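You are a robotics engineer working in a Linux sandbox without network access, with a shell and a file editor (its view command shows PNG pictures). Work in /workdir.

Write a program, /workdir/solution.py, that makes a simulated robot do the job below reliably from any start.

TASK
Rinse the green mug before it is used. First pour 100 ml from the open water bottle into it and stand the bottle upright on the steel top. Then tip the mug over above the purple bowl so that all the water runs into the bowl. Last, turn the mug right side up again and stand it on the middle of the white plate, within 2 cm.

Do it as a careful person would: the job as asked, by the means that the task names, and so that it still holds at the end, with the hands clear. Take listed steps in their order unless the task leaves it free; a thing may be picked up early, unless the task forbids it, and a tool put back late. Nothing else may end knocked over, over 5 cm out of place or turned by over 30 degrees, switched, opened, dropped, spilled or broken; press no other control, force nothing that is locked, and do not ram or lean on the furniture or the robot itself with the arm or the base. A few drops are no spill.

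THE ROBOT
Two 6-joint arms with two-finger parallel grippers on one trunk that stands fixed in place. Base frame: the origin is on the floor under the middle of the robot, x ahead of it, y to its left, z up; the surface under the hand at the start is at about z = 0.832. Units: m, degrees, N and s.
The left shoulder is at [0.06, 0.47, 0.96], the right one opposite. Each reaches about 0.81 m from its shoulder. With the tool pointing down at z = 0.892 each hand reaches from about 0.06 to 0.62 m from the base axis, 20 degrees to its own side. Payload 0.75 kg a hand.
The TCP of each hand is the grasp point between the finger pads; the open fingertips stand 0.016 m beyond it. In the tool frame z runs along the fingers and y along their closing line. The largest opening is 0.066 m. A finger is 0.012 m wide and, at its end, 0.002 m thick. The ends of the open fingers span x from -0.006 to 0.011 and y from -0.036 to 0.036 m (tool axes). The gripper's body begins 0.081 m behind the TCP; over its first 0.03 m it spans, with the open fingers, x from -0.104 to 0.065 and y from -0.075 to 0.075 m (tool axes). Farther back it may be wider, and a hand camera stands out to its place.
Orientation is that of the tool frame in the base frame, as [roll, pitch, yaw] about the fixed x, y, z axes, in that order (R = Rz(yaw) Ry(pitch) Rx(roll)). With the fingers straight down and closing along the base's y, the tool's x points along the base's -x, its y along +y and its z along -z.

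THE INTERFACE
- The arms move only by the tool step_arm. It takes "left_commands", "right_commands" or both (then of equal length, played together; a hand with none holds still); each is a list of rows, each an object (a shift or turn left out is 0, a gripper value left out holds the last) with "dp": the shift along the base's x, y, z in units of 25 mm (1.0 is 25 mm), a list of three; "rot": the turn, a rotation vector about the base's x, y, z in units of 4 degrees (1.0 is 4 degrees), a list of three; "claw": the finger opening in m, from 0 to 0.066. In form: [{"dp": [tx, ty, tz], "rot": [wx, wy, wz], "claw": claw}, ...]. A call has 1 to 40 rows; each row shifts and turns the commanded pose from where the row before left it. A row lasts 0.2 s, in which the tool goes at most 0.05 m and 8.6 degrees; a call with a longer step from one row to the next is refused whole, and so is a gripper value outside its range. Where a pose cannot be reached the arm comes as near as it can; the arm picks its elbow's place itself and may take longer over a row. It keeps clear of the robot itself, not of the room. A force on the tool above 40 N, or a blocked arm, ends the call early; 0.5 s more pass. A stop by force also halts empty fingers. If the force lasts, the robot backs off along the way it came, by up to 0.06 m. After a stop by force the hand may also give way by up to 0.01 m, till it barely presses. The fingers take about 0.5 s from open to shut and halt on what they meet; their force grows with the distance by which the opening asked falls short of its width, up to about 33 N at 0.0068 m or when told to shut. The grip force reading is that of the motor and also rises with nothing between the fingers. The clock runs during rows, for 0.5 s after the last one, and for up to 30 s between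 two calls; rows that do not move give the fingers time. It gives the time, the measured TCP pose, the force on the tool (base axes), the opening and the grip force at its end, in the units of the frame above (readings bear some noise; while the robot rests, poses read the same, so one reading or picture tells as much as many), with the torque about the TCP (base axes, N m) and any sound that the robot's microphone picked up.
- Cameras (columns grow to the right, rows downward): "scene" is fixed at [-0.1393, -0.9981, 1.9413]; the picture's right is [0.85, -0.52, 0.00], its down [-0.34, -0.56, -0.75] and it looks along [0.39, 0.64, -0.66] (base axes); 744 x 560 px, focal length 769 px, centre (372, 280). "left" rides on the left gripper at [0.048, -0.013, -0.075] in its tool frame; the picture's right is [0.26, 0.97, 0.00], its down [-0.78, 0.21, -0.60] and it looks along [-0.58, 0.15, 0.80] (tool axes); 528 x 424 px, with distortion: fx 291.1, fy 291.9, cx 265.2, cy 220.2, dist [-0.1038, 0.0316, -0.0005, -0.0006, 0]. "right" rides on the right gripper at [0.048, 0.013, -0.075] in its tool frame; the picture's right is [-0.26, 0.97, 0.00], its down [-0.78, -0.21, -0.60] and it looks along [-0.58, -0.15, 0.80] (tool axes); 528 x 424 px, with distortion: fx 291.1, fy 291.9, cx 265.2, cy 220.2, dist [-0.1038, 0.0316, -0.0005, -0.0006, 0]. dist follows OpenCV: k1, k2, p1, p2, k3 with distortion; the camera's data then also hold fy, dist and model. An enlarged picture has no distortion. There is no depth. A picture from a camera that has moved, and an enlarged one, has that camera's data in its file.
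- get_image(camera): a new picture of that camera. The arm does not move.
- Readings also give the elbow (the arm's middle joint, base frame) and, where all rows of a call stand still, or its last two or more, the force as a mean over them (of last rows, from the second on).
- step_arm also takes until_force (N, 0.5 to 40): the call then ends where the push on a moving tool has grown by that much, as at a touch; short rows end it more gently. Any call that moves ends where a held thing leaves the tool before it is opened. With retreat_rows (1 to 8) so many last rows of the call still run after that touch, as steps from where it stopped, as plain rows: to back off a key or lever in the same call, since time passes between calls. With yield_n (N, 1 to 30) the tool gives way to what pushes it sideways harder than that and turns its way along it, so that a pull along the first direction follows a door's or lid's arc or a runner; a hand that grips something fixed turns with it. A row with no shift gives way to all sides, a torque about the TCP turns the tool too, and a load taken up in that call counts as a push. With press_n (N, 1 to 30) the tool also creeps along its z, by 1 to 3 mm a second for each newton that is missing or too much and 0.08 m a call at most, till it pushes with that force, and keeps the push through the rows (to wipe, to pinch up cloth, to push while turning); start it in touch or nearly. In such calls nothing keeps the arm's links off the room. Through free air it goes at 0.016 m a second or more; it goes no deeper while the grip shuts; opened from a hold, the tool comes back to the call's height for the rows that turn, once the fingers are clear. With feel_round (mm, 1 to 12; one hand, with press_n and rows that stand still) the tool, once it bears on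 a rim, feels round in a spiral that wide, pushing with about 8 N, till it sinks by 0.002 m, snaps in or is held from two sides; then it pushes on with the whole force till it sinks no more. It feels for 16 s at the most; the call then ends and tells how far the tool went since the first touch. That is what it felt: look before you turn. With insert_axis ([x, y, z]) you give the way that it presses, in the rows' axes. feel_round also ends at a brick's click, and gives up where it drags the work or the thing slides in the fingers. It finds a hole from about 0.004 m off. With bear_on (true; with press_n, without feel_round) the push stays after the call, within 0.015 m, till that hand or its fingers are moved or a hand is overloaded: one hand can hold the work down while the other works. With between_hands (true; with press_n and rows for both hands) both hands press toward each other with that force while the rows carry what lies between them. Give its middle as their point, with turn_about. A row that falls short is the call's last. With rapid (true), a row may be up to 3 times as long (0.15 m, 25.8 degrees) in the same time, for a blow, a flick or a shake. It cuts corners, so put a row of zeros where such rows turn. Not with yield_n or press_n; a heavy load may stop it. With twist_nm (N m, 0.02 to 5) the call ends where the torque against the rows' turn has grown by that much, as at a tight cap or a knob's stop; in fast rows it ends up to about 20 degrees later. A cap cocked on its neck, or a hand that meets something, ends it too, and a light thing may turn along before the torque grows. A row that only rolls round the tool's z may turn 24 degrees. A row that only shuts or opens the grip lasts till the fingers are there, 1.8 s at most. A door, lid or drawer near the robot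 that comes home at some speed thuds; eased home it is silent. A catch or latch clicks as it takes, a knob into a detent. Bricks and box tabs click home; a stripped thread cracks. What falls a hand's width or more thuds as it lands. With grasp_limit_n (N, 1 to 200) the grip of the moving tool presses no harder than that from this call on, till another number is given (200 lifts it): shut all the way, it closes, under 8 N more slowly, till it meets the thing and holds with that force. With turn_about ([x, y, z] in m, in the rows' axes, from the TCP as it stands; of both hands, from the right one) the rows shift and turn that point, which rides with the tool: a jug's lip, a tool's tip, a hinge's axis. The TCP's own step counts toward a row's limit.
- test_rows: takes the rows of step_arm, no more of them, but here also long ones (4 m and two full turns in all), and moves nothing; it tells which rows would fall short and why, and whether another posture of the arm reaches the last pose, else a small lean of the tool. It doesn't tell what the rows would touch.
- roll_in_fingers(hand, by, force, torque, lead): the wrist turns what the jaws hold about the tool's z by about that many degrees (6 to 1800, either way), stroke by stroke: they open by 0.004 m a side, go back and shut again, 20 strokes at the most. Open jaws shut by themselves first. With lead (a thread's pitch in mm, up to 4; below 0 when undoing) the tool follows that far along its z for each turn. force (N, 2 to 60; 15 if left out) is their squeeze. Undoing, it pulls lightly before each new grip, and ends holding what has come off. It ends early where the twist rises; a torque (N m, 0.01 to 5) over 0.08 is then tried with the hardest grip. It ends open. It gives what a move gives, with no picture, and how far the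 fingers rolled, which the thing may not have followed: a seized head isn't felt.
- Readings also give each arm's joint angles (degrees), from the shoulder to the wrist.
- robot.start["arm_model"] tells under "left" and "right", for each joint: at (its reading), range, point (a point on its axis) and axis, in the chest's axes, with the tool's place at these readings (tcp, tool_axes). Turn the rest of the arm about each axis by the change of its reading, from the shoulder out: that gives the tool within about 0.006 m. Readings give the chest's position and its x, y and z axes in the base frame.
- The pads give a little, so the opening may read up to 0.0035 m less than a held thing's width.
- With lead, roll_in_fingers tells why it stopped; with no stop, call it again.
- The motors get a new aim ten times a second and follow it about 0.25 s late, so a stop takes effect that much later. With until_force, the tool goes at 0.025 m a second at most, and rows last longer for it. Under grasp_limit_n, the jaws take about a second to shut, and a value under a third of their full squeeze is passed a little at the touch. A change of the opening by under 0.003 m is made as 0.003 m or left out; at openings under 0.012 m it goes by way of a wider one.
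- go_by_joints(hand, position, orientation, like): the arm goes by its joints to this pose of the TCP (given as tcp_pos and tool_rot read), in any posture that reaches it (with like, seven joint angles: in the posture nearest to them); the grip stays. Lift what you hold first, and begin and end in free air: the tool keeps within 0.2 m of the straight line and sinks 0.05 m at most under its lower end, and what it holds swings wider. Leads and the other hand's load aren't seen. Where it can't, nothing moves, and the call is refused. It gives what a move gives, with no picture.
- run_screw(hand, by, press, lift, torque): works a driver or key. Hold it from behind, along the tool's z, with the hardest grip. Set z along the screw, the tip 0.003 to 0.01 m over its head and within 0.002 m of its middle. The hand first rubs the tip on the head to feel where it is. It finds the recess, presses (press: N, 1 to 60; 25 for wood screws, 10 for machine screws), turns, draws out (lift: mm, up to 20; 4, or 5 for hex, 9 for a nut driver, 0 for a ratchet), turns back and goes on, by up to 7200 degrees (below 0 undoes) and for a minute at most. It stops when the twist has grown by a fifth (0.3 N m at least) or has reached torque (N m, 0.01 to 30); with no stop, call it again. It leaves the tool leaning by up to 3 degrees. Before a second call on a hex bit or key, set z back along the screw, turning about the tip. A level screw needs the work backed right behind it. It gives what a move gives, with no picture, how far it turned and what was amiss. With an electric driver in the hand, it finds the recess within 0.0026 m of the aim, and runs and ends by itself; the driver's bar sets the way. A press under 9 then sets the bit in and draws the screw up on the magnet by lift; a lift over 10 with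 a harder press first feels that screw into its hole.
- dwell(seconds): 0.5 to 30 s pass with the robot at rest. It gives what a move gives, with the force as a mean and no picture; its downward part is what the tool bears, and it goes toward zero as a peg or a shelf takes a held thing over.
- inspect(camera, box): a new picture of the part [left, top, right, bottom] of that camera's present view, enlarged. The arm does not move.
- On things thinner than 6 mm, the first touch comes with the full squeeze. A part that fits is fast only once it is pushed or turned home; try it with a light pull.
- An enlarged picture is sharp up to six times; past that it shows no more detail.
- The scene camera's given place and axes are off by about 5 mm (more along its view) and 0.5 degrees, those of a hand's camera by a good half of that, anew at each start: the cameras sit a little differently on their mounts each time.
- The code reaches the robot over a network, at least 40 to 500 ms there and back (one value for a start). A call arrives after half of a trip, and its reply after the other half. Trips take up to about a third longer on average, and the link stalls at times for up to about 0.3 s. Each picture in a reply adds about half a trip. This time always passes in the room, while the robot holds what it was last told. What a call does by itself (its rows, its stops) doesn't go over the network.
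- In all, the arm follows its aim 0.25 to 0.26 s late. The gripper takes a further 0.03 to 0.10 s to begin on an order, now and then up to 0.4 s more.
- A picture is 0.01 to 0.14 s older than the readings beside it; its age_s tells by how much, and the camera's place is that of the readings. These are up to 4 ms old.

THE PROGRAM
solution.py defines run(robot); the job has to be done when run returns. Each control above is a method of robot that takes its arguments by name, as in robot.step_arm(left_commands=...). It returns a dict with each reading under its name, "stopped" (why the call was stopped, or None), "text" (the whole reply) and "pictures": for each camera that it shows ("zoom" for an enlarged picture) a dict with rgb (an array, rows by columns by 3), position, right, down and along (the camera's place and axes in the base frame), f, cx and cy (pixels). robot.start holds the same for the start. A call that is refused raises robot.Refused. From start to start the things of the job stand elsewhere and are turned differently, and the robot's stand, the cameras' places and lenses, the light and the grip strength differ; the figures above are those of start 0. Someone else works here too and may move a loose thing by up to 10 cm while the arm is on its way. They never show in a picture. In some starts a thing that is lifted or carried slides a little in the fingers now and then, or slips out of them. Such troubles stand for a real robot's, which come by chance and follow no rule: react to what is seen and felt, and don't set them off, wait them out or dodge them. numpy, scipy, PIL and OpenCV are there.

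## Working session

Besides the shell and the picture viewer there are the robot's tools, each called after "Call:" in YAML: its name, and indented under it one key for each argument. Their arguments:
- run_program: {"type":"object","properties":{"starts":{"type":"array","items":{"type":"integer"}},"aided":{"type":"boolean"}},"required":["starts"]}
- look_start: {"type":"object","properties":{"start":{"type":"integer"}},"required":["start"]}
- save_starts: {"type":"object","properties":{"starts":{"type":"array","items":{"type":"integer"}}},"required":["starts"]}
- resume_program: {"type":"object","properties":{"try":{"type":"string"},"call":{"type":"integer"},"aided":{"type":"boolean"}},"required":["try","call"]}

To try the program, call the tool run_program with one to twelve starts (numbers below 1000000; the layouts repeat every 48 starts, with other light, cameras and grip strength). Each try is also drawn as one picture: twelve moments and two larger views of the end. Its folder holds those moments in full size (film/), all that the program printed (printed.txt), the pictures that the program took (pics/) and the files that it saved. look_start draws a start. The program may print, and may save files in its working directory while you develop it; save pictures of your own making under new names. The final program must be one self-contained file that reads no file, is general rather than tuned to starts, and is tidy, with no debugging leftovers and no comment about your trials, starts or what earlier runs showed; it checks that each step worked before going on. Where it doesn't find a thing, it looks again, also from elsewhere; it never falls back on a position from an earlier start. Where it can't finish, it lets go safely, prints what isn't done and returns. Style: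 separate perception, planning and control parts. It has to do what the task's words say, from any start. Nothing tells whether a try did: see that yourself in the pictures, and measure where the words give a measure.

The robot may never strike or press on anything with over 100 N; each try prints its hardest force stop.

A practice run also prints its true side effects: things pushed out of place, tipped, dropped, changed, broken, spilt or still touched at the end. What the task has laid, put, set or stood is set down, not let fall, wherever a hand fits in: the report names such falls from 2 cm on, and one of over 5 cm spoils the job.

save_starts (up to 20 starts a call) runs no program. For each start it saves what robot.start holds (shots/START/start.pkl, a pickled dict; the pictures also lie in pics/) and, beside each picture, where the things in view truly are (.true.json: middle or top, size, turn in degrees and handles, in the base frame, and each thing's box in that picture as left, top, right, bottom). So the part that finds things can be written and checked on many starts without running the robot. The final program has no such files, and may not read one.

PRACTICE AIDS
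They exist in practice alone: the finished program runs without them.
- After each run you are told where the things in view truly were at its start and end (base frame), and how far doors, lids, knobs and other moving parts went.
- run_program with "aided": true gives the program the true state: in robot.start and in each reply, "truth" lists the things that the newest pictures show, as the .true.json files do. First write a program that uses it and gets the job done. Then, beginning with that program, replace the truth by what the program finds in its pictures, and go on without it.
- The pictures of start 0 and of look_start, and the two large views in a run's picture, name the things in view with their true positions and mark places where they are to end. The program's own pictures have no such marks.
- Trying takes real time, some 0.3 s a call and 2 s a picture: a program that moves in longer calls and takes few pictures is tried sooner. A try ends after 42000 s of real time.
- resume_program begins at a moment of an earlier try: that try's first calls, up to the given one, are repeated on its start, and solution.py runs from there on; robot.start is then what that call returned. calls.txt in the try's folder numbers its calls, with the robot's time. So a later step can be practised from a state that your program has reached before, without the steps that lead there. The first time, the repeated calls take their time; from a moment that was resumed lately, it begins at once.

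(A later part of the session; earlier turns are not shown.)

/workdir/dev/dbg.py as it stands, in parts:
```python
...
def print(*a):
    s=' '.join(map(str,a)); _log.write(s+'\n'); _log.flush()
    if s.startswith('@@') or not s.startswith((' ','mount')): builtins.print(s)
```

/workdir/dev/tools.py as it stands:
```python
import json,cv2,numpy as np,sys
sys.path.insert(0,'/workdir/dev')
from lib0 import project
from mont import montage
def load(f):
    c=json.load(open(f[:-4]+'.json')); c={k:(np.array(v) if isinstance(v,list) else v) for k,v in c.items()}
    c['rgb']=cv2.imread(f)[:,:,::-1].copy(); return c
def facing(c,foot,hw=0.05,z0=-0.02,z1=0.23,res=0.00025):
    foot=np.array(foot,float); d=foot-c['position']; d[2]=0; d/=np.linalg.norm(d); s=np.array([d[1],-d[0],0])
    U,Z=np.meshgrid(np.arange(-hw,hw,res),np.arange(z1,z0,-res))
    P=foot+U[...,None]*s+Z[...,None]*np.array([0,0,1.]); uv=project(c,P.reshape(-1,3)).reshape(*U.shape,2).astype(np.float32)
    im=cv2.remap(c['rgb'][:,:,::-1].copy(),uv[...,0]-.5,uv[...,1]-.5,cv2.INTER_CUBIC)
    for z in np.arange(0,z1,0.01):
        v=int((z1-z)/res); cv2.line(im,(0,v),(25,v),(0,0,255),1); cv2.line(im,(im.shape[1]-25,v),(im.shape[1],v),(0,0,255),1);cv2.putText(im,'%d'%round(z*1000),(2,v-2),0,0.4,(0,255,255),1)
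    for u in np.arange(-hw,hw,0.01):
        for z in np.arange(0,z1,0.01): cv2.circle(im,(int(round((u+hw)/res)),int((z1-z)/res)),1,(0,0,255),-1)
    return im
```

```bash
cd /workdir; grep -n "over plate\|touch left\|sight\|Trouble\|held\|settled" runs/025_start7/log.txt | sed -n '/over plate 85/,$p' | cut -c1-220 | head -90
```

```text
158:@@ over plate 85 [-10.3  11.9   0. ]
159:    settled left [-0.4 -0.9 -0.8] 0.3 0 lead [-0.2 -0.5 -0.9 -0.7  0.4  0.3]
160:  held [0.99, 0.99, 0.99, 0.99, 0.99, 0.97, 0.35] [-0.0971 -0.3145 -0.1169] [-0.0004  0.0003  0.0001]
161:  sight scene plate 0.78 [ 0.4695 -0.0214  0.832 ] fit [ 0.4637 -0.0194  0.8323] 0.5 0.77 [0.1 0.4 0.4 0.1 0.1 4.9]
162:  sight scene mug 0.84 [ 0.4699 -0.0192  0.865 ] fit [ 0.4723 -0.0245  0.8652] 1.8 0.79 [0.2 0.6 0.5 0.2 0.2 5.7]
163:@@ over plate 24 [ 0.2 -2.1  0. ]
164:    settled left [-1.2  0.7 -3.3] 0.6 3 lead [ 0.1 -3.5 -0.8 -0.5 -0.1  0. ]
165:    touch left [ 0.4267 -0.0056  0.9211] [ 2.1 -4.4 -0.9] stopped in row 5 (left hand): the force on the tool changed by as much as was asked; the commanded pose now lies on the row's line, as far along as the tool g
166:  held [0.95, 0.95, 0.95, 0.95, 0.95, 0.93, 0.32] [0.191  0.3701 0.1628] [ 0.0004 -0.0007  0.0002]
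167:  sight scene plate 0.78 [ 0.4697 -0.0134  0.832 ] fit [ 0.4636 -0.0194  0.8323] 0.5 0.76 [0.1 0.4 0.4 0.1 0.1 4.8]
168:  sight scene mug 0.84 [ 0.466  -0.0397  0.841 ] fit [ 0.4671 -0.0555  0.8412] 2.9 0.54 [0.2 0.7 0.5 0.3 0.3 5.7]
169:  sight scene mug 0.31 [ 0.396  -0.0497  0.841 ] fit [ 0.3997 -0.0547  0.841 ] 0.2 0.08 [0.4 0.8 0.5 0.6 0.5 6. ]
171:  sight right plate 0.84 [ 0.4696 -0.0374  0.832 ] fit [ 0.4764 -0.0354  0.8328] 3.1 0.83 [0.2 0.2 0.6 0.2 0.3 5.1]
172:  sight right mug 0.68 [ 0.4834 -0.0105  0.8127] fit [ 0.4822 -0.0465  0.8667] 6.2 0.86 [0.1 0.3 0.4 0.2 0.1 5.4]
173:@@ over plate 0 [-1.1 -8.8  0. ]
174:    settled left [-0.7  0.6  1.5] 0.1 3 lead [ 0.1 -2.2 -1.1 -0.5 -0.1  0.1]
175:    touch left [ 0.4299 -0.0001  0.9081] [-1.1  2.9 -3.3] stopped in row 16 (left hand): the force on the tool changed by as much as was asked; the commanded pose now lies on the row's line, as far along as the tool 
176:    touch left [0.429  0.0002 0.9065] [ 1.9 -5.6  0.1] stopped in row 2 (left hand): the force on the tool changed by as much as was asked; the commanded pose now lies on the row's line, as far along as the tool got
177:  held [0.99, 0.99, 0.99, 0.99, 0.99, 0.98, 0.33] [-0.1091 -0.1896 -0.1382] [ 0.0002  0.0007 -0.0004]
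178:  sight scene plate 0.76 [ 0.4696 -0.0134  0.832 ] fit [ 0.4636 -0.0195  0.8323] 0.5 0.77 [0.1 0.4 0.4 0.1 0.1 4.8]
179:  sight scene mug 0.82 [ 0.4718 -0.019   0.841 ] fit [ 0.472  -0.0296  0.8411] 2.3 0.7 [0.1 0.6 0.5 0.2 0.2 5.6]
180:@@ over plate 0 [-0.  -7.1  0. ]
181:    settled left [ 1.7 -1.   4.9] 0.8 3 lead [ 0.1 -0.9 -0.1 -0.1  0.1 -0.6]
182:    touch left [0.4263 0.0068 0.9198] [-0.6  2.8 -2.4] stopped in row 3 (left hand): the force on the tool changed by as much as was asked; the commanded pose now lies on the row's line, as far along as the tool got
183:    touch left [0.4266 0.0066 0.9207] [0.5 0.2 0.7] stopped in row 3 (left hand): the force on the tool changed by as much as was asked; the commanded pose now lies on the row's line, as far along as the tool got
184:  held [0.96, 0.96, 0.96, 0.96, 0.96, 0.95, 0.31] [-0.0666 -0.2999  0.1319] [-0.0005 -0.0005 -0.0003]
185:  sight scene plate 0.66 [ 0.4616 -0.0215  0.832 ] fit [ 0.4636 -0.0195  0.8323] 0.5 0.74 [0.1 0.4 0.4 0.1 0.1 4.8]
186:  sight scene mug 0.87 [ 0.4644 -0.0311  0.841 ] fit [ 0.4677 -0.04    0.8411] 2.0 0.56 [0.2 0.6 0.5 0.3 0.2 5.6]
187:@@ over plate 0 [ -4.4 -17.4   0. ]
188:    settled left [0.6 0.7 1.5] 0.5 1 lead [ 0.3 -3.   0.5  0.   0.1 -0.8]
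189:  held [0.95, 0.95, 0.95, 0.95, 0.95, 0.95, 0.32] [-0.1377  0.2724  0.276 ] [ 0.     -0.0002  0.0001]
190:  sight scene plate 0.75 [ 0.4696 -0.0135  0.832 ] fit [ 0.4636 -0.0194  0.8323] 0.5 0.77 [0.1 0.4 0.4 0.1 0.1 4.8]
191:  sight scene mug 0.89 [ 0.4699 -0.0124  0.8676] fit [ 0.4731 -0.0219  0.8678] 2.1 0.57 [0.2 0.7 0.5 0.2 0.2 5.6]
192:@@ over plate 27 [1.  0.6 0. ]
193:    settled left [0.3 0.3 0.5] 0.5 2 lead [ 0.5 -1.5 -0.6 -0.7  0.3 -0.1]
194:    touch left [0.4295 0.0232 0.9429] [-0.7  3.1 -1.3] stopped in row 4 (left hand): the force on the tool changed by as much as was asked; the commanded pose now lies on the row's line, as far along as the tool got
195:  held [0.96, 0.96, 0.96, 0.96, 0.96, 0.96, 0.32] [-0.1652 -0.0512 -0.0297] [-0.0001  0.0001  0.0004]
196:  sight scene plate 0.73 [ 0.4696 -0.0134  0.832 ] fit [ 0.4636 -0.0194  0.8323] 0.5 0.78 [0.1 0.4 0.4 0.1 0.1 4.8]
197:  sight scene mug 0.89 [ 0.4632 -0.0354  0.841 ] fit [ 0.4616 -0.053   0.8411] 1.5 0.39 [0.2 0.8 0.5 0.5 0.3 5.6]
198:  sight scene mug 0.32 [ 0.3932 -0.0504  0.841 ] fit [ 0.3951 -0.0508  0.841 ] 0.3 0.07 [0.4 0.9 0.5 0.7 0.5 6. ]
199:  sight scene mug 0.25 [0.4082 0.0196 0.841 ] fit [0.4097 0.024  0.841 ] 0.1 0.06 [0.5 0.9 0.5 0.6 0.6 6. ]
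200:  sight right plate 0.83 [ 0.4776 -0.0294  0.847 ] fit [ 0.4767 -0.035   0.8327] 3.2 0.77 [0.2 0.2 0.5 0.3 0.2 5.2]
201:  sight right mug 0.81 [0.4909 0.0391 0.8121] fit [ 0.4856 -0.016   0.8734] 9.7 0.47 [0.4 1.5 2.8 1.4 0.2 6. ]
202:  sight right mug 0.67 [ 0.4809 -0.0009  0.8721] fit [ 0.4844 -0.0157  0.8871] 5.4 0.86 [0.1 0.4 0.5 0.3 0.2 6. ]
203:@@ over plate 0 [ 2.  21.2  0. ]
204:    settled left [-0.4 -1.1 -0. ] 0.5 1 lead [ 0.4 -0.1 -0.5 -0.4  0.6  0. ]
205:  held [0.98, 0.98, 0.98, 0.98, 0.98, 0.98, 0.35] [ 0.0108 -0.0037  0.0019] [ 0.      0.0001 -0.0002]
206:  sight scene plate 0.82 [ 0.4696 -0.0134  0.832 ] fit [ 0.4635 -0.0194  0.8324] 0.5 0.83 [0.1 0.4 0.4 0.1 0.1 4.8]
207:  sight scene mug 0.94 [ 0.4601 -0.063   0.8658] fit [ 0.4645 -0.0786  0.866 ] 2.2 0.47 [0.2 0.7 0.5 0.3 0.2 5.6]
208:  sight scene mug 0.33 [ 0.3901 -0.078   0.8658] fit [ 0.3899 -0.0871  0.8658] 0.2 0.07 [0.4 0.9 0.5 0.6 0.6 6. ]
209:  sight right plate 0.77 [ 0.4695 -0.0374  0.862 ] fit [ 0.4732 -0.0338  0.8551] 7.8 0.52 [0.4 0.3 0.9 0.6 0.6 5.7]
210:  sight right plate 0.51 [ 0.3415 -0.1494  0.847 ] fit [ 0.334  -0.1405  0.8567] 0.7 0.08 [5.2 2.3 3.3 2.7 2.8 6. ]
211:  sight right plate 0.4 [ 0.5895 -0.1414  0.817 ] fit [ 0.5895 -0.1395  0.828 ] 1.5 0.07 [1.2 2.3 8.4 3.5 2.4 6. ]
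212:Trouble while trying to stand the mug on the plate: the mug and the plate do not show together
213:    touch left [0.2795 0.1794 0.8923] [ 1.9  1.  -3.1] stopped in row 10 (left hand): the force on the tool changed by as much as was asked; the commanded pose now lies on the row's line, as far along as the tool got
214:    touch left [0.2796 0.1794 0.8923] [-3.   1.3 -1.4] stopped in row 3 (left hand): the force on the tool changed by as much as was asked; the commanded pose now lies on the row's line, as far along as the tool got
215:  sight scene bottle 0.74 [ 0.437 -0.316  0.832] fit [ 0.4399 -0.318   0.832 ] 0.1 1.0 [0.2 1.  0.5 0.7 0.5 6. ]
216:  sight scene mug 0.86 [0.33  0.165 0.832] fit [0.3278 0.1588 0.8321] 0.3 0.7 [0.2 0.5 0.5 0.2 0.2 5.8]
217:  sight scene plate 1.0 [ 0.458 -0.02   0.832] fit [ 0.4635 -0.0195  0.8324] 0.5 1.0 [0.1 0.4 0.4 0.1 0.1 4.8]
218:  sight scene bowl 0.88 [0.714 0.268 0.832] fit [0.7042 0.2668 0.8326] 1.2 0.71 [0.2 0.4 0.5 0.2 0.2 6. ]
220:  sight left mug 0.7 [0.3128 0.1588 0.832 ] fit [0.3155 0.1593 0.8279] 1.6 1.0 [0.1 0.1 0.6 0.9 0.9 5.6]
224:  sight left mug 0.74 [0.3328 0.1688 0.817 ] fit [0.3268 0.1733 0.8261] 3.5 1.0 [0.1 0.1 0.3 0.2 0.2 5.7]
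228:    settled left [-1.4 -1.1 -0.4] 0.4 0 lead [-0.3  0.1  0.1 -0.7 -0.   0.6]
229:  sight left mug 0.73 [0.332  0.173  0.8261] fit [0.3299 0.171  0.8273] 3.2 0.99 [0.1 0.1 0.2 0.2 0.2 5.7]
233:    settled left [0.6 0.6 1.5] 0.5 0 lead [ 0.1  0.3  0.2 -1.  -0.2  0.6]
236:    settled left [ 1.  -0.5 -1.2] 0.3 0 lead [ 0.   0.  -0.7 -0.2  0.1  0. ]
239:    settled left [-0.6 -0.1  0.4] 0.1 2 lead [-0.2 -2.1 -0.7  0.2  0.3 -0.6]
243:  held [0.93, 0.92, 0.93, 0.92, 0.8, 0.92, 0.35] [ 0.4058 -0.191   0.166 ] [ 0.0011 -0.      0.0026]
244:  sight scene plate 1.0 [ 0.4615 -0.0215  0.832 ] fit [ 0.4636 -0.0195  0.8324] 0.6 1.0 [0.1 0.4 0.4 0.1 0.1 4.8]
246:  held [0.95, 0.95, 0.95, 0.95, 0.95, 0.95, 0.34] [0.3481 1.1799 0.0451] [ 0.0018 -0.0004  0.0012]
247:  sight scene plate 0.84 [ 0.4616 -0.0135  0.832 ] fit [ 0.4635 -0.0194  0.8324] 0.5 0.88 [0.1 0.4 0.4 0.1 0.1 4.8]
248:  sight scene mug 0.85 [ 0.4577 -0.0102  0.9153] fit [ 0.4609 -0.0152  0.9155] 2.7 0.69 [0.2 0.7 0.5 0.2 0.2 5.7]
249:@@ over plate 74 [-11.1   7.2   0. ]
250:    settled left [0.3 0.1 1.3] 0.3 0 lead [-0.4 -0.6 -1.2 -0.1 -0.4 -0.4]
251:  held [0.96, 0.96, 0.96, 0.96, 0.96, 0.94, 0.3] [-0.2645 -0.1975  0.1144] [-0.0005  0.0004  0.0001]
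252:  sight scene plate 0.78 [ 0.4695 -0.0134  0.832 ] fit [ 0.4636 -0.0194  0.8323] 0.5 0.75 [0.1 0.4 0.4 0.1 0.1 4.8]
253:  sight scene mug 0.81 [ 0.4692 -0.0176  0.8672] fit [ 0.472  -0.0214  0.8674] 1.9 0.74 [0.2 0.6 0.5 0.2 0.2 5.8]
254:@@ over plate 26 [-0.1  1.   0. ]
255:    settled left [-0.1  0.1 -0.9] 0.3 0 lead [ 0.  -0.6 -1.1 -0.2  0.1  0. ]
256:    touch left [0.43   0.0027 0.8994] [ 0.   1.2 -1.1] stopped in row 11 (left hand): the force on the tool changed by as much as was asked; the commanded pose now lies on the row's line, as far along as the tool got
257:    touch left [0.4294 0.0027 0.9002] [ 3.1 -6.2  1. ] stopped in row 2 (left hand): the force on the tool changed by as much as was asked; the commanded pose now lies on the row's line, as far along as the tool got
258:  held [0.97, 0.97, 0.97, 0.97, 0.97, 0.97, 0.31] [-0.1859  1.4871 -0.2677] [0.0027 0.0006 0.    ]
259:  sight scene plate 0.71 [ 0.4536 -0.0214  0.832 ] fit [ 0.4636 -0.0195  0.8323] 0.5 0.81 [0.1 0.4 0.4 0.1 0.1 4.9]
260:  sight scene mug 0.79 [ 0.4705 -0.0167  0.841 ] fit [ 0.4725 -0.0245  0.8413] 3.0 0.76 [0.1 0.6 0.5 0.2 0.2 5.7]
261:@@ over plate 0 [ 0.4 -1.9  0. ]
262:  sight scene plate 0.89 [ 0.4696 -0.0135  0.832 ] fit [ 0.4635 -0.0195  0.8324] 0.5 0.93 [0.1 0.4 0.4 0.1 0.1 4.8]
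263:  sight scene mug 0.84 [ 0.4721 -0.0225  0.841 ] fit [ 0.4744 -0.0234  0.8412] 0.3 0.85 [0.2 0.6 0.5 0.2 0.2 5.9]
```

```bash
cd /workdir && grep -n "" runs/025_start8/log.txt | sed -n '/measured/,$p' | cut -c1-200 | head -150
```

```text
67:@@ measured 98.3 0.172 31.68
68:    settled right [-1.5 -0.7  3.5] 0.5 1 lead [ 0.2 -0.1 -0.3 -0.7  0.7  0.4]
69:    touch right [ 0.4213 -0.3548  0.9586] [-0.9 -1.2  1.2] stopped in row 5 (right hand): the force on the tool changed by as much as was asked; the commanded pose now lies on the row's line, as fa
70:    touch right [ 0.4213 -0.3549  0.9586] [ 2.6  2.5 -1.5] stopped in row 3 (right hand): the force on the tool changed by as much as was asked; the commanded pose now lies on the row's line, as fa
71:  aside [ 0.4221 -0.3785  0.8224] [ 0.42   -0.3761  0.8213] 0.97
72:  sight scene mug 0.88 [0.3024 0.2059 0.832 ] fit [0.3024 0.2109 0.8322] 2.2 0.65 [0.1 0.4 0.5 0.3 0.2 6. ]
73:    plan take the mug 0.83
74:  sight left mug 0.7 [0.2924 0.1959 0.832 ] fit [0.2959 0.1954 0.8367] 3.7 0.99 [0.2 0.2 0.5 1.  1.2 5.7]
75:    handle score 0.9
76:  handle [0.2962 0.1961 0.8364] -91.4 [ 1.9 -3.6 -0.1] 0.9 [0.2 0.1 0.3 0.7 0.6 0.2]
77:  stage 0 off [-17.4155 -21.5684   6.3647] 4.2
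78:    settled left [ 0.5  0.5 -0.2] 0.1 0 lead [ 0.2 -0.2 -0.1 -0.2 -0.   0.4]
79:  sight left mug 0.85 [0.2962 0.1961 0.8364] fit [0.2928 0.1942 0.8364] 2.4 1.0 [0.1 0.1 0.3 0.6 0.6 5.6]
80:    handle score 0.91
81:  handle [0.2929 0.1942 0.8363] -91.5 [ 1.1 -2.2 -0. ] 0.92 [0.1 0.1 0.3 0.5 0.5 0.2]
82:  stage 1 off [-0.4415 -0.5071  1.0098] 1.6
83:    settled left [-0.1  0.8 -0.6] 0.2 0 lead [ 0.3 -0.1 -1.1  0.1  0.1  0.3]
84:  handle [0.2918 0.1915 0.8353] -91.9 [-0.4 -2.   0. ] 0.8 [0.1 0.2 0.4 0.3 0.3 0.2]
85:  stage 2 off [-1.1153 -0.79    1.4239] 1.6
86:    settled left [-0.6  0.3 -0.5] 0.3 1 lead [-0.2 -2.3 -0.3  0.1  0.2 -0.2]
87:  handle [0.2911 0.1922 0.8345] -92.1 [-0.2 -2.2  0. ] 0.76 [0.3 0.2 0.9 1.1 1.  0.5]
88:  stage 3 off [-0.4533  0.1845 -0.4106] 0.5
89:  gripped 0.0093
90:  held [0.64, 0.66, 0.62, 0.66, 0.33, 0.7, 0.43] [-2.3245 -8.463  -2.656 ] [-0.0112  0.0075 -0.0036]
91:  sight scene bowl 0.95 [0.7493 0.2934 0.832 ] fit [0.7513 0.2954 0.8321] 1.7 0.72 [0.7 0.7 0.5 0.2 0.3 5.3]
92:    plan tip the mug over the bowl 0.3
93:Trouble while trying to empty the mug into the bowl: found no way to tip the mug over the bowl
94:    touch left [0.2824 0.1407 0.9207] [-1.5  2.3 -4.5] stopped in row 2 (left hand): the force on the tool changed by as much as was asked; the commanded pose now lies on the row's line, as far alo
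95:    touch left [0.2826 0.1418 0.921 ] [-1.4  2.6 -1.8] stopped in row 2 (left hand): the force on the tool changed by as much as was asked; the commanded pose now lies on the row's line, as far alo
96:Trouble while withdrawing the left hand: the left arm cannot follow its path
97:  sight scene bottle 0.62 [ 0.44  -0.34   0.832] fit [ 0.4415 -0.3382  0.832 ] 0.1 0.97 [0.3 0.3 0.5 0.7 0.7 6. ]
98:  sight scene mug 0.89 [0.29  0.23  0.832] fit [0.2927 0.2415 0.8322] 2.1 0.63 [0.1 0.4 0.5 0.3 0.2 6. ]
99:  sight scene plate 0.99 [ 0.378 -0.044  0.832] fit [ 0.3782 -0.0423  0.8323] 2.0 0.65 [0.2 0.3 0.5 0.2 0.2 6. ]
100:  sight scene bowl 0.95 [0.746 0.292 0.832] fit [0.7512 0.2955 0.8321] 1.7 0.72 [0.7 0.7 0.5 0.2 0.3 5.3]
101:    plan look at the mug 4.15
102:  sight left mug 0.84 [0.2827 0.2215 0.847 ] fit [0.2836 0.2201 0.8443] 1.8 1.0 [0.1 0.1 0.6 0.8 0.8 5.5]
103:    handle score 0.84
104:  handle [0.2839 0.2206 0.8443] -83.0 [-1.1 -1.3  0. ] 0.91 [0.1 0.1 0.5 0.6 0.5 0.2]
105:  sight scene mug 0.86 [0.2927 0.2365 0.832 ] fit [0.2927 0.2414 0.8322] 2.1 0.64 [0.1 0.4 0.5 0.3 0.2 6. ]
106:    plan take the mug 0.97
107:  sight left mug 0.74 [0.2827 0.2264 0.832 ] fit [0.2862 0.2266 0.8364] 3.3 1.0 [0.2 0.1 0.5 1.  1.1 5.7]
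108:    handle score 0.91
109:  handle [0.2864 0.2279 0.836 ] -83.9 [ 2.3 -3.1 -0.1] 0.98 [0.2 0.1 0.3 0.7 0.5 0.2]
110:  stage 0 off [-15.3614 -21.3319   5.3065] 3.8
111:    settled left [ 0.6  1.1 -0.6] 0.3 0 lead [ 0.1 -0.1 -0.1 -0.1  0.   0.4]
112:  sight left mug 0.88 [0.2864 0.2279 0.836 ] fit [0.2835 0.2249 0.8357] 2.2 1.0 [0.1 0.1 0.3 0.6 0.6 5.6]
113:    handle score 0.91
114:  handle [0.2838 0.225  0.8356] -84.2 [ 1.2 -2.1 -0. ] 0.96 [0.1 0.1 0.3 0.5 0.5 0.2]
115:  stage 1 off [-1.054  -1.343   1.2486] 1.7
116:    settled left [-0.5 -0.3 -0.2] 0.6 0 lead [ 0.3 -0.2 -0.8 -0.1 -0.1  0. ]
117:  handle [0.2824 0.2228 0.8346] -84.5 [-0.1 -1.9  0. ] 0.85 [0.1 0.2 0.4 0.3 0.4 0.2]
118:  stage 2 off [-0.886   0.3294  0.8638] 1.5
119:    settled left [-0.1 -0.2 -1. ] 0.5 1 lead [-0.2 -2.3 -0.9 -0.1 -0.1 -0.1]
120:  handle [0.2821 0.2233 0.8343] -84.7 [ 0.1 -2.1  0. ] 0.83 [0.2 0.2 0.9 1.1 0.9 0.5]
121:  stage 3 off [-0.6157  0.494   0.468 ] 0.4
122:  gripped 0.0095
123:  held [0.63, 0.66, 0.62, 0.69, 0.45, 0.61, 0.69] [ -1.7754 -11.6868  -3.7166] [-0.0172  0.0083 -0.0046]
124:  sight scene bowl 0.95 [0.7492 0.2935 0.832 ] fit [0.7513 0.2954 0.8321] 1.7 0.72 [0.7 0.7 0.5 0.2 0.3 5.2]
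125:    plan tip the mug over the bowl 0.3
126:Trouble while trying to empty the mug into the bowl: found no way to tip the mug over the bowl
127:    touch left [0.2775 0.1738 0.9187] [-7.6 13.3 -5.3] stopped in row 3 (left hand): the force on the tool changed by as much as was asked; the commanded pose now lies on the row's line, as far al
128:    touch left [0.278  0.1736 0.918 ] [-4.1  9.8 -5.4] stopped in row 3 (left hand): the force on the tool changed by as much as was asked; the commanded pose now lies on the row's line, as far al
129:Trouble while withdrawing the left hand: the left arm cannot follow its path
130:  sight scene bottle 0.62 [ 0.44  -0.34   0.832] fit [ 0.4415 -0.3382  0.832 ] 0.1 0.95 [0.3 0.3 0.5 0.7 0.7 6. ]
131:  sight scene mug 0.87 [0.28  0.255 0.832] fit [0.2819 0.262  0.8322] 1.9 0.65 [0.1 0.4 0.5 0.3 0.2 6. ]
132:  sight scene plate 0.99 [ 0.378 -0.044  0.832] fit [ 0.3782 -0.0423  0.8323] 2.0 0.65 [0.2 0.3 0.5 0.2 0.2 6. ]
133:  sight scene bowl 0.95 [0.746 0.292 0.832] fit [0.7512 0.2955 0.8321] 1.7 0.72 [0.7 0.7 0.5 0.2 0.3 5.2]
134:    plan look at the mug 3.91
135:  sight left mug 0.85 [0.2719 0.242  0.847 ] fit [0.2761 0.2396 0.8437] 3.4 1.0 [0.1 0.1 0.6 0.9 0.9 5.6]
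136:    handle score 0.84
137:  handle [0.276  0.2396 0.8438] -55.6 [-1.5 -3.   0. ] 0.88 [0.1 0.1 0.5 0.6 0.6 0.2]
138:  sight scene mug 0.87 [0.2819 0.252  0.832 ] fit [0.2819 0.2619 0.8322] 1.9 0.66 [0.1 0.4 0.5 0.3 0.2 6. ]
139:    plan take the mug 0.64
140:  sight left mug 0.78 [0.2719 0.2469 0.832 ] fit [0.2734 0.2495 0.8344] 2.5 1.0 [0.1 0.2 0.5 0.8 0.9 5.7]
141:    handle score 0.93
142:  handle [0.2722 0.2501 0.834 ] -55.1 [ 2.2 -0.9 -0. ] 0.91 [0.1 0.1 0.4 0.6 0.6 0.2]
143:  stage 0 off [-10.3989 -19.1309   4.6791] 2.3
144:    settled left [0.9 0.2 0.3] 0.3 0 lead [ 0.3 -0.2  0.2  0.  -0.2  0.3]
145:  sight left mug 0.89 [0.2722 0.2501 0.834 ] fit [0.2717 0.2479 0.8343] 1.9 1.0 [0.1 0.1 0.3 0.6 0.6 5.6]
146:    handle score 0.89
147:  handle [0.271  0.2482 0.8341] -54.9 [ 1.5 -0.9 -0. ] 0.98 [0.1 0.1 0.3 0.5 0.5 0.2]
148:  stage 1 off [-1.9801 -0.3063  0.3454] 0.5
149:    settled left [-1.1  0.4  1.2] 0.3 0 lead [ 0.1  0.  -0.8  0.1 -0.2  0. ]
150:  handle [0.2707 0.2461 0.8336] -55.4 [ 0.5 -1.2  0. ] 0.83 [0.1 0.2 0.4 0.4 0.6 0.2]
151:  stage 2 off [-0.2901 -1.041  -0.4951] 1.3
152:    settled left [-0.1  0.4 -0.2] 0.4 2 lead [ 0.3 -2.3 -0.   0.   0.1  0.3]
153:  handle [0.2704 0.2466 0.8331] -55.7 [ 0.5 -1.6  0. ] 0.87 [0.2 0.3 0.9 1.1 0.9 0.5]
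154:  stage 3 off [-0.7779 -0.1849 -0.107 ] 0.5
155:  gripped 0.0095
156:  held [0.64, 0.68, 0.62, 0.7, 0.46, 0.6, 0.52] [-1.9661 -5.1991 -2.4959] [-0.0065  0.0073 -0.001 ]
157:  sight scene bowl 0.95 [0.7492 0.2935 0.832 ] fit [0.7513 0.2955 0.8321] 1.7 0.72 [0.7 0.7 0.5 0.2 0.3 5.2]
158:    plan tip the mug over the bowl 0.3
159:Trouble while trying to empty the mug into the bowl: found no way to tip the mug over the bowl
160:    touch left [0.2949 0.2005 0.9195] [-6.6  7.3 -6.1] stopped in row 2 (left hand): the force on the tool changed by as much as was asked; the commanded pose now lies on the row's line, as far al
161:Trouble while withdrawing the left hand: the left arm cannot follow its path
162:  sight scene bottle 0.61 [ 0.44  -0.34   0.832] fit [ 0.4415 -0.3382  0.832 ] 0.1 0.95 [0.3 0.3 0.5 0.7 0.7 6. ]
163:  sight scene mug 0.87 [0.26  0.255 0.832] fit [0.2623 0.2649 0.8321] 1.6 0.65 [0.1 0.4 0.5 0.3 0.2 6. ]
164:  sight scene plate 0.99 [ 0.378 -0.044  0.832] fit [ 0.3782 -0.0423  0.8323] 2.0 0.65 [0.2 0.3 0.5 0.2 0.2 6. ]
165:  sight scene bowl 0.95 [0.746 0.292 0.832] fit [0.7512 0.2954 0.8321] 1.7 0.72 [0.7 0.7 0.5 0.2 0.3 5.2]
166:    plan look at the mug 3.76
167:  sight left mug 0.86 [0.2523 0.2449 0.847 ] fit [0.2577 0.2444 0.8445] 3.9 1.0 [0.1 0.1 0.6 0.8 0.8 5.5]
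168:    handle score 0.9
169:  handle [0.2577 0.2443 0.8445] -31.1 [-0.4 -3.9  0.1] 0.86 [0.1 0.1 0.5 0.6 0.5 0.2]
170:  sight scene mug 0.86 [0.2623 0.2599 0.832 ] fit [0.2623 0.2648 0.8321] 1.5 0.63 [0.1 0.4 0.5 0.3 0.2 6. ]
171:    plan take the mug 0.67
172:  sight left mug 0.85 [0.2523 0.2498 0.832 ] fit [0.2529 0.254  0.833 ] 2.1 0.99 [0.1 0.2 0.4 0.7 0.7 5.6]
173:    handle score 0.91
174:  handle [0.2518 0.2545 0.8328] -29.9 [ 2.1 -0.5 -0. ] 0.99 [0.1 0.1 0.4 0.6 0.5 0.2]
175:  stage 0 off [ -9.9386 -16.801    3.7623] 2.4
176:    settled left [ 0.7 -0.3 -0.1] 0.4 0 lead [ 0.3 -0.4  0.4  0.1 -0.3  0.4]
177:  sight left mug 0.92 [0.2518 0.2545 0.8328] fit [0.2511 0.2528 0.8328] 1.6 1.0 [0.1 0.1 0.3 0.6 0.6 5.7]
178:    handle score 0.91
179:  handle [0.2504 0.2531 0.8327] -30.1 [ 1.5 -0.4 -0. ] 0.96 [0.1 0.1 0.3 0.5 0.5 0.2]
180:  stage 1 off [-2.0117  0.1759  0.2344] 0.8
181:    settled left [-1.   1.9  0.2] 0.5 0 lead [-0.1 -0.1 -0.9  0.  -0.2 -0.3]
182:  handle [0.2501 0.2516 0.8323] -30.3 [ 0.5 -0.7  0. ] 0.8 [0.1 0.2 0.5 0.4 0.7 0.3]
183:  stage 2 off [ 0.0627 -1.8796  0.3377] 1.4
184:    settled left [0.6 0.4 0.5] 0.2 2 lead [-0.3 -2.3 -0.8 -0.   0.3  0.3]
185:  handle [0.2491 0.2522 0.8322] -30.3 [ 0.9 -0.7  0. ] 0.9 [0.2 0.3 1.  1.1 0.9 0.5]
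186:  stage 3 off [-1.6288 -0.2199 -0.732 ] 0.3
187:  gripped 0.0095
188:  held [0.64, 0.66, 0.62, 0.7, 0.45, 0.64, 0.44] [-1.8465 -5.0856 -1.879 ] [-0.007   0.0063 -0.0013]
189:  sight scene bowl 0.95 [0.7492 0.2934 0.832 ] fit [0.7513 0.2953 0.8321] 1.7 0.72 [0.7 0.7 0.5 0.2 0.4 5.2]
190:    plan tip the mug over the bowl 0.42
191:  held [0.64, 0.68, 0.64, 0.6, 0.57, 0.56, 0.22] [ 0.4085 -0.1977 -0.2118] [-0.0003 -0.      0.0008]
192:  sight scene bowl 0.58 [0.6373 0.1653 0.832 ] fit [0.6273 0.1672 0.832 ] 0.5 0.18 [0.8 0.8 0.5 0.4 0.6 6. ]
193:  sight scene bowl 0.57 [0.7573 0.2853 0.832 ] fit [0.7514 0.2947 0.8321] 1.6 0.58 [0.8 0.7 0.5 0.2 0.5 5.2]
194:  bowl [0.7381 0.2828 0.8322] [0.7382 0.2821 0.8322] 0.0008558593868894449
195:  held [0.44, 0.46, 0.37, 0.44, 0.17, 0.23, 0.42] [ 1.3232 -8.4567  1.5166] [-0.012  -0.0053 -0.0029]
196:@@ tipped 136 {'name': 'mug', 'centre': [0.705, 0.282, 1.103], 'size': [0.116, 0.078, 0.095], 'yaw': 177.0, 'tilt': 135, 'foot_top_z': [1.038, 1.168], 'handles': [[0.652, 0.29, 1.093]]}
197:  sight scene plate 0.99 [ 0.3842 -0.0443  0.832 ] fit [ 0.378  -0.0422  0.8323] 1.9 0.63 [0.2 0.3 0.5 0.2 0.2 6. ]
198:    plan reach the plate 0.35
199:  held [0.6, 0.54, 0.61, 0.5, 0.59, 0.37, 0.4] [2.0679 9.192  1.284 ] [ 0.0163 -0.0036  0.0021]
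200:  sight scene plate 0.75 [ 0.384  -0.0362  0.832 ] fit [ 0.3791 -0.0426  0.8324] 2.3 0.45 [0.3 0.3 0.5 0.2 0.2 6. ]
201:  sight scene plate 0.35 [ 0.48   -0.1722  0.832 ] fit [ 0.489  -0.1704  0.832 ] 0.8 0.05 [0.8 0.6 0.5 0.5 0.6 6. ]
202:  sight scene plate 0.27 [0.504  0.0758 0.832 ] fit [0.5007 0.0669 0.832 ] 0.3 0.06 [1.3 0.7 0.5 0.4 0.6 6. ]
203:    plan look at the plate 0.96
204:  sight right plate 0.61 [ 0.256  -0.0362  0.817 ] fit [ 0.2417 -0.0438  0.8288] 1.7 0.1 [1.2 0.8 2.9 1.3 1.2 5.9]
205:  sight right plate 0.61 [ 0.472  -0.1402  0.817 ] fit [ 0.4649 -0.1575  0.8209] 3.4 0.06 [1.1 5.8 7.5 2.2 3.  6. ]
206:  sight right plate 0.28 [0.416  0.0198 0.832 ] fit [0.4133 0.0177 0.8423] 1.7 0.08 [ 0.9  3.9 10.5  2.9  1.6  6. ]
207:Trouble while trying to stand the mug on the plate: the mug and the plate do not show together
208:    touch left [0.2965 0.2223 0.9139] [-3.9  4.2 -4.8] stopped in row 2 (left hand): the force on the tool changed by as much as was asked; the commanded pose now lies on the row's line, as far al
209:    touch left [0.2967 0.2212 0.9135] [-5.2  5.6 -3.9] stopped in row 4 (left hand): the force on the tool changed by as much as was asked; the commanded pose now lies on the row's line, as far al
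210:  sight scene bottle 0.62 [ 0.44  -0.34   0.832] fit [ 0.4416 -0.3382  0.832 ] 0.1 0.95 [0.3 0.3 0.5 0.7 0.7 6. ]
211:  sight scene mug 0.86 [0.265 0.25  0.832] fit [0.2643 0.2564 0.8322] 1.8 0.67 [0.1 0.4 0.5 0.3 0.2 6. ]
212:  sight scene plate 0.99 [ 0.378 -0.044  0.832] fit [ 0.3782 -0.0423  0.8323] 2.0 0.66 [0.2 0.3 0.5 0.2 0.2 6. ]
213:  sight scene bowl 0.94 [0.746 0.292 0.832] fit [0.7512 0.2954 0.8321] 1.7 0.72 [0.7 0.7 0.5 0.2 0.3 5.2]
214:    plan look at the mug 3.83
215:  sight left mug 0.85 [0.2543 0.2364 0.847 ] fit [0.259  0.2342 0.844 ] 3.5 1.0 [0.1 0.1 0.6 0.9 0.9 5.5]
216:    handle score 0.86
```

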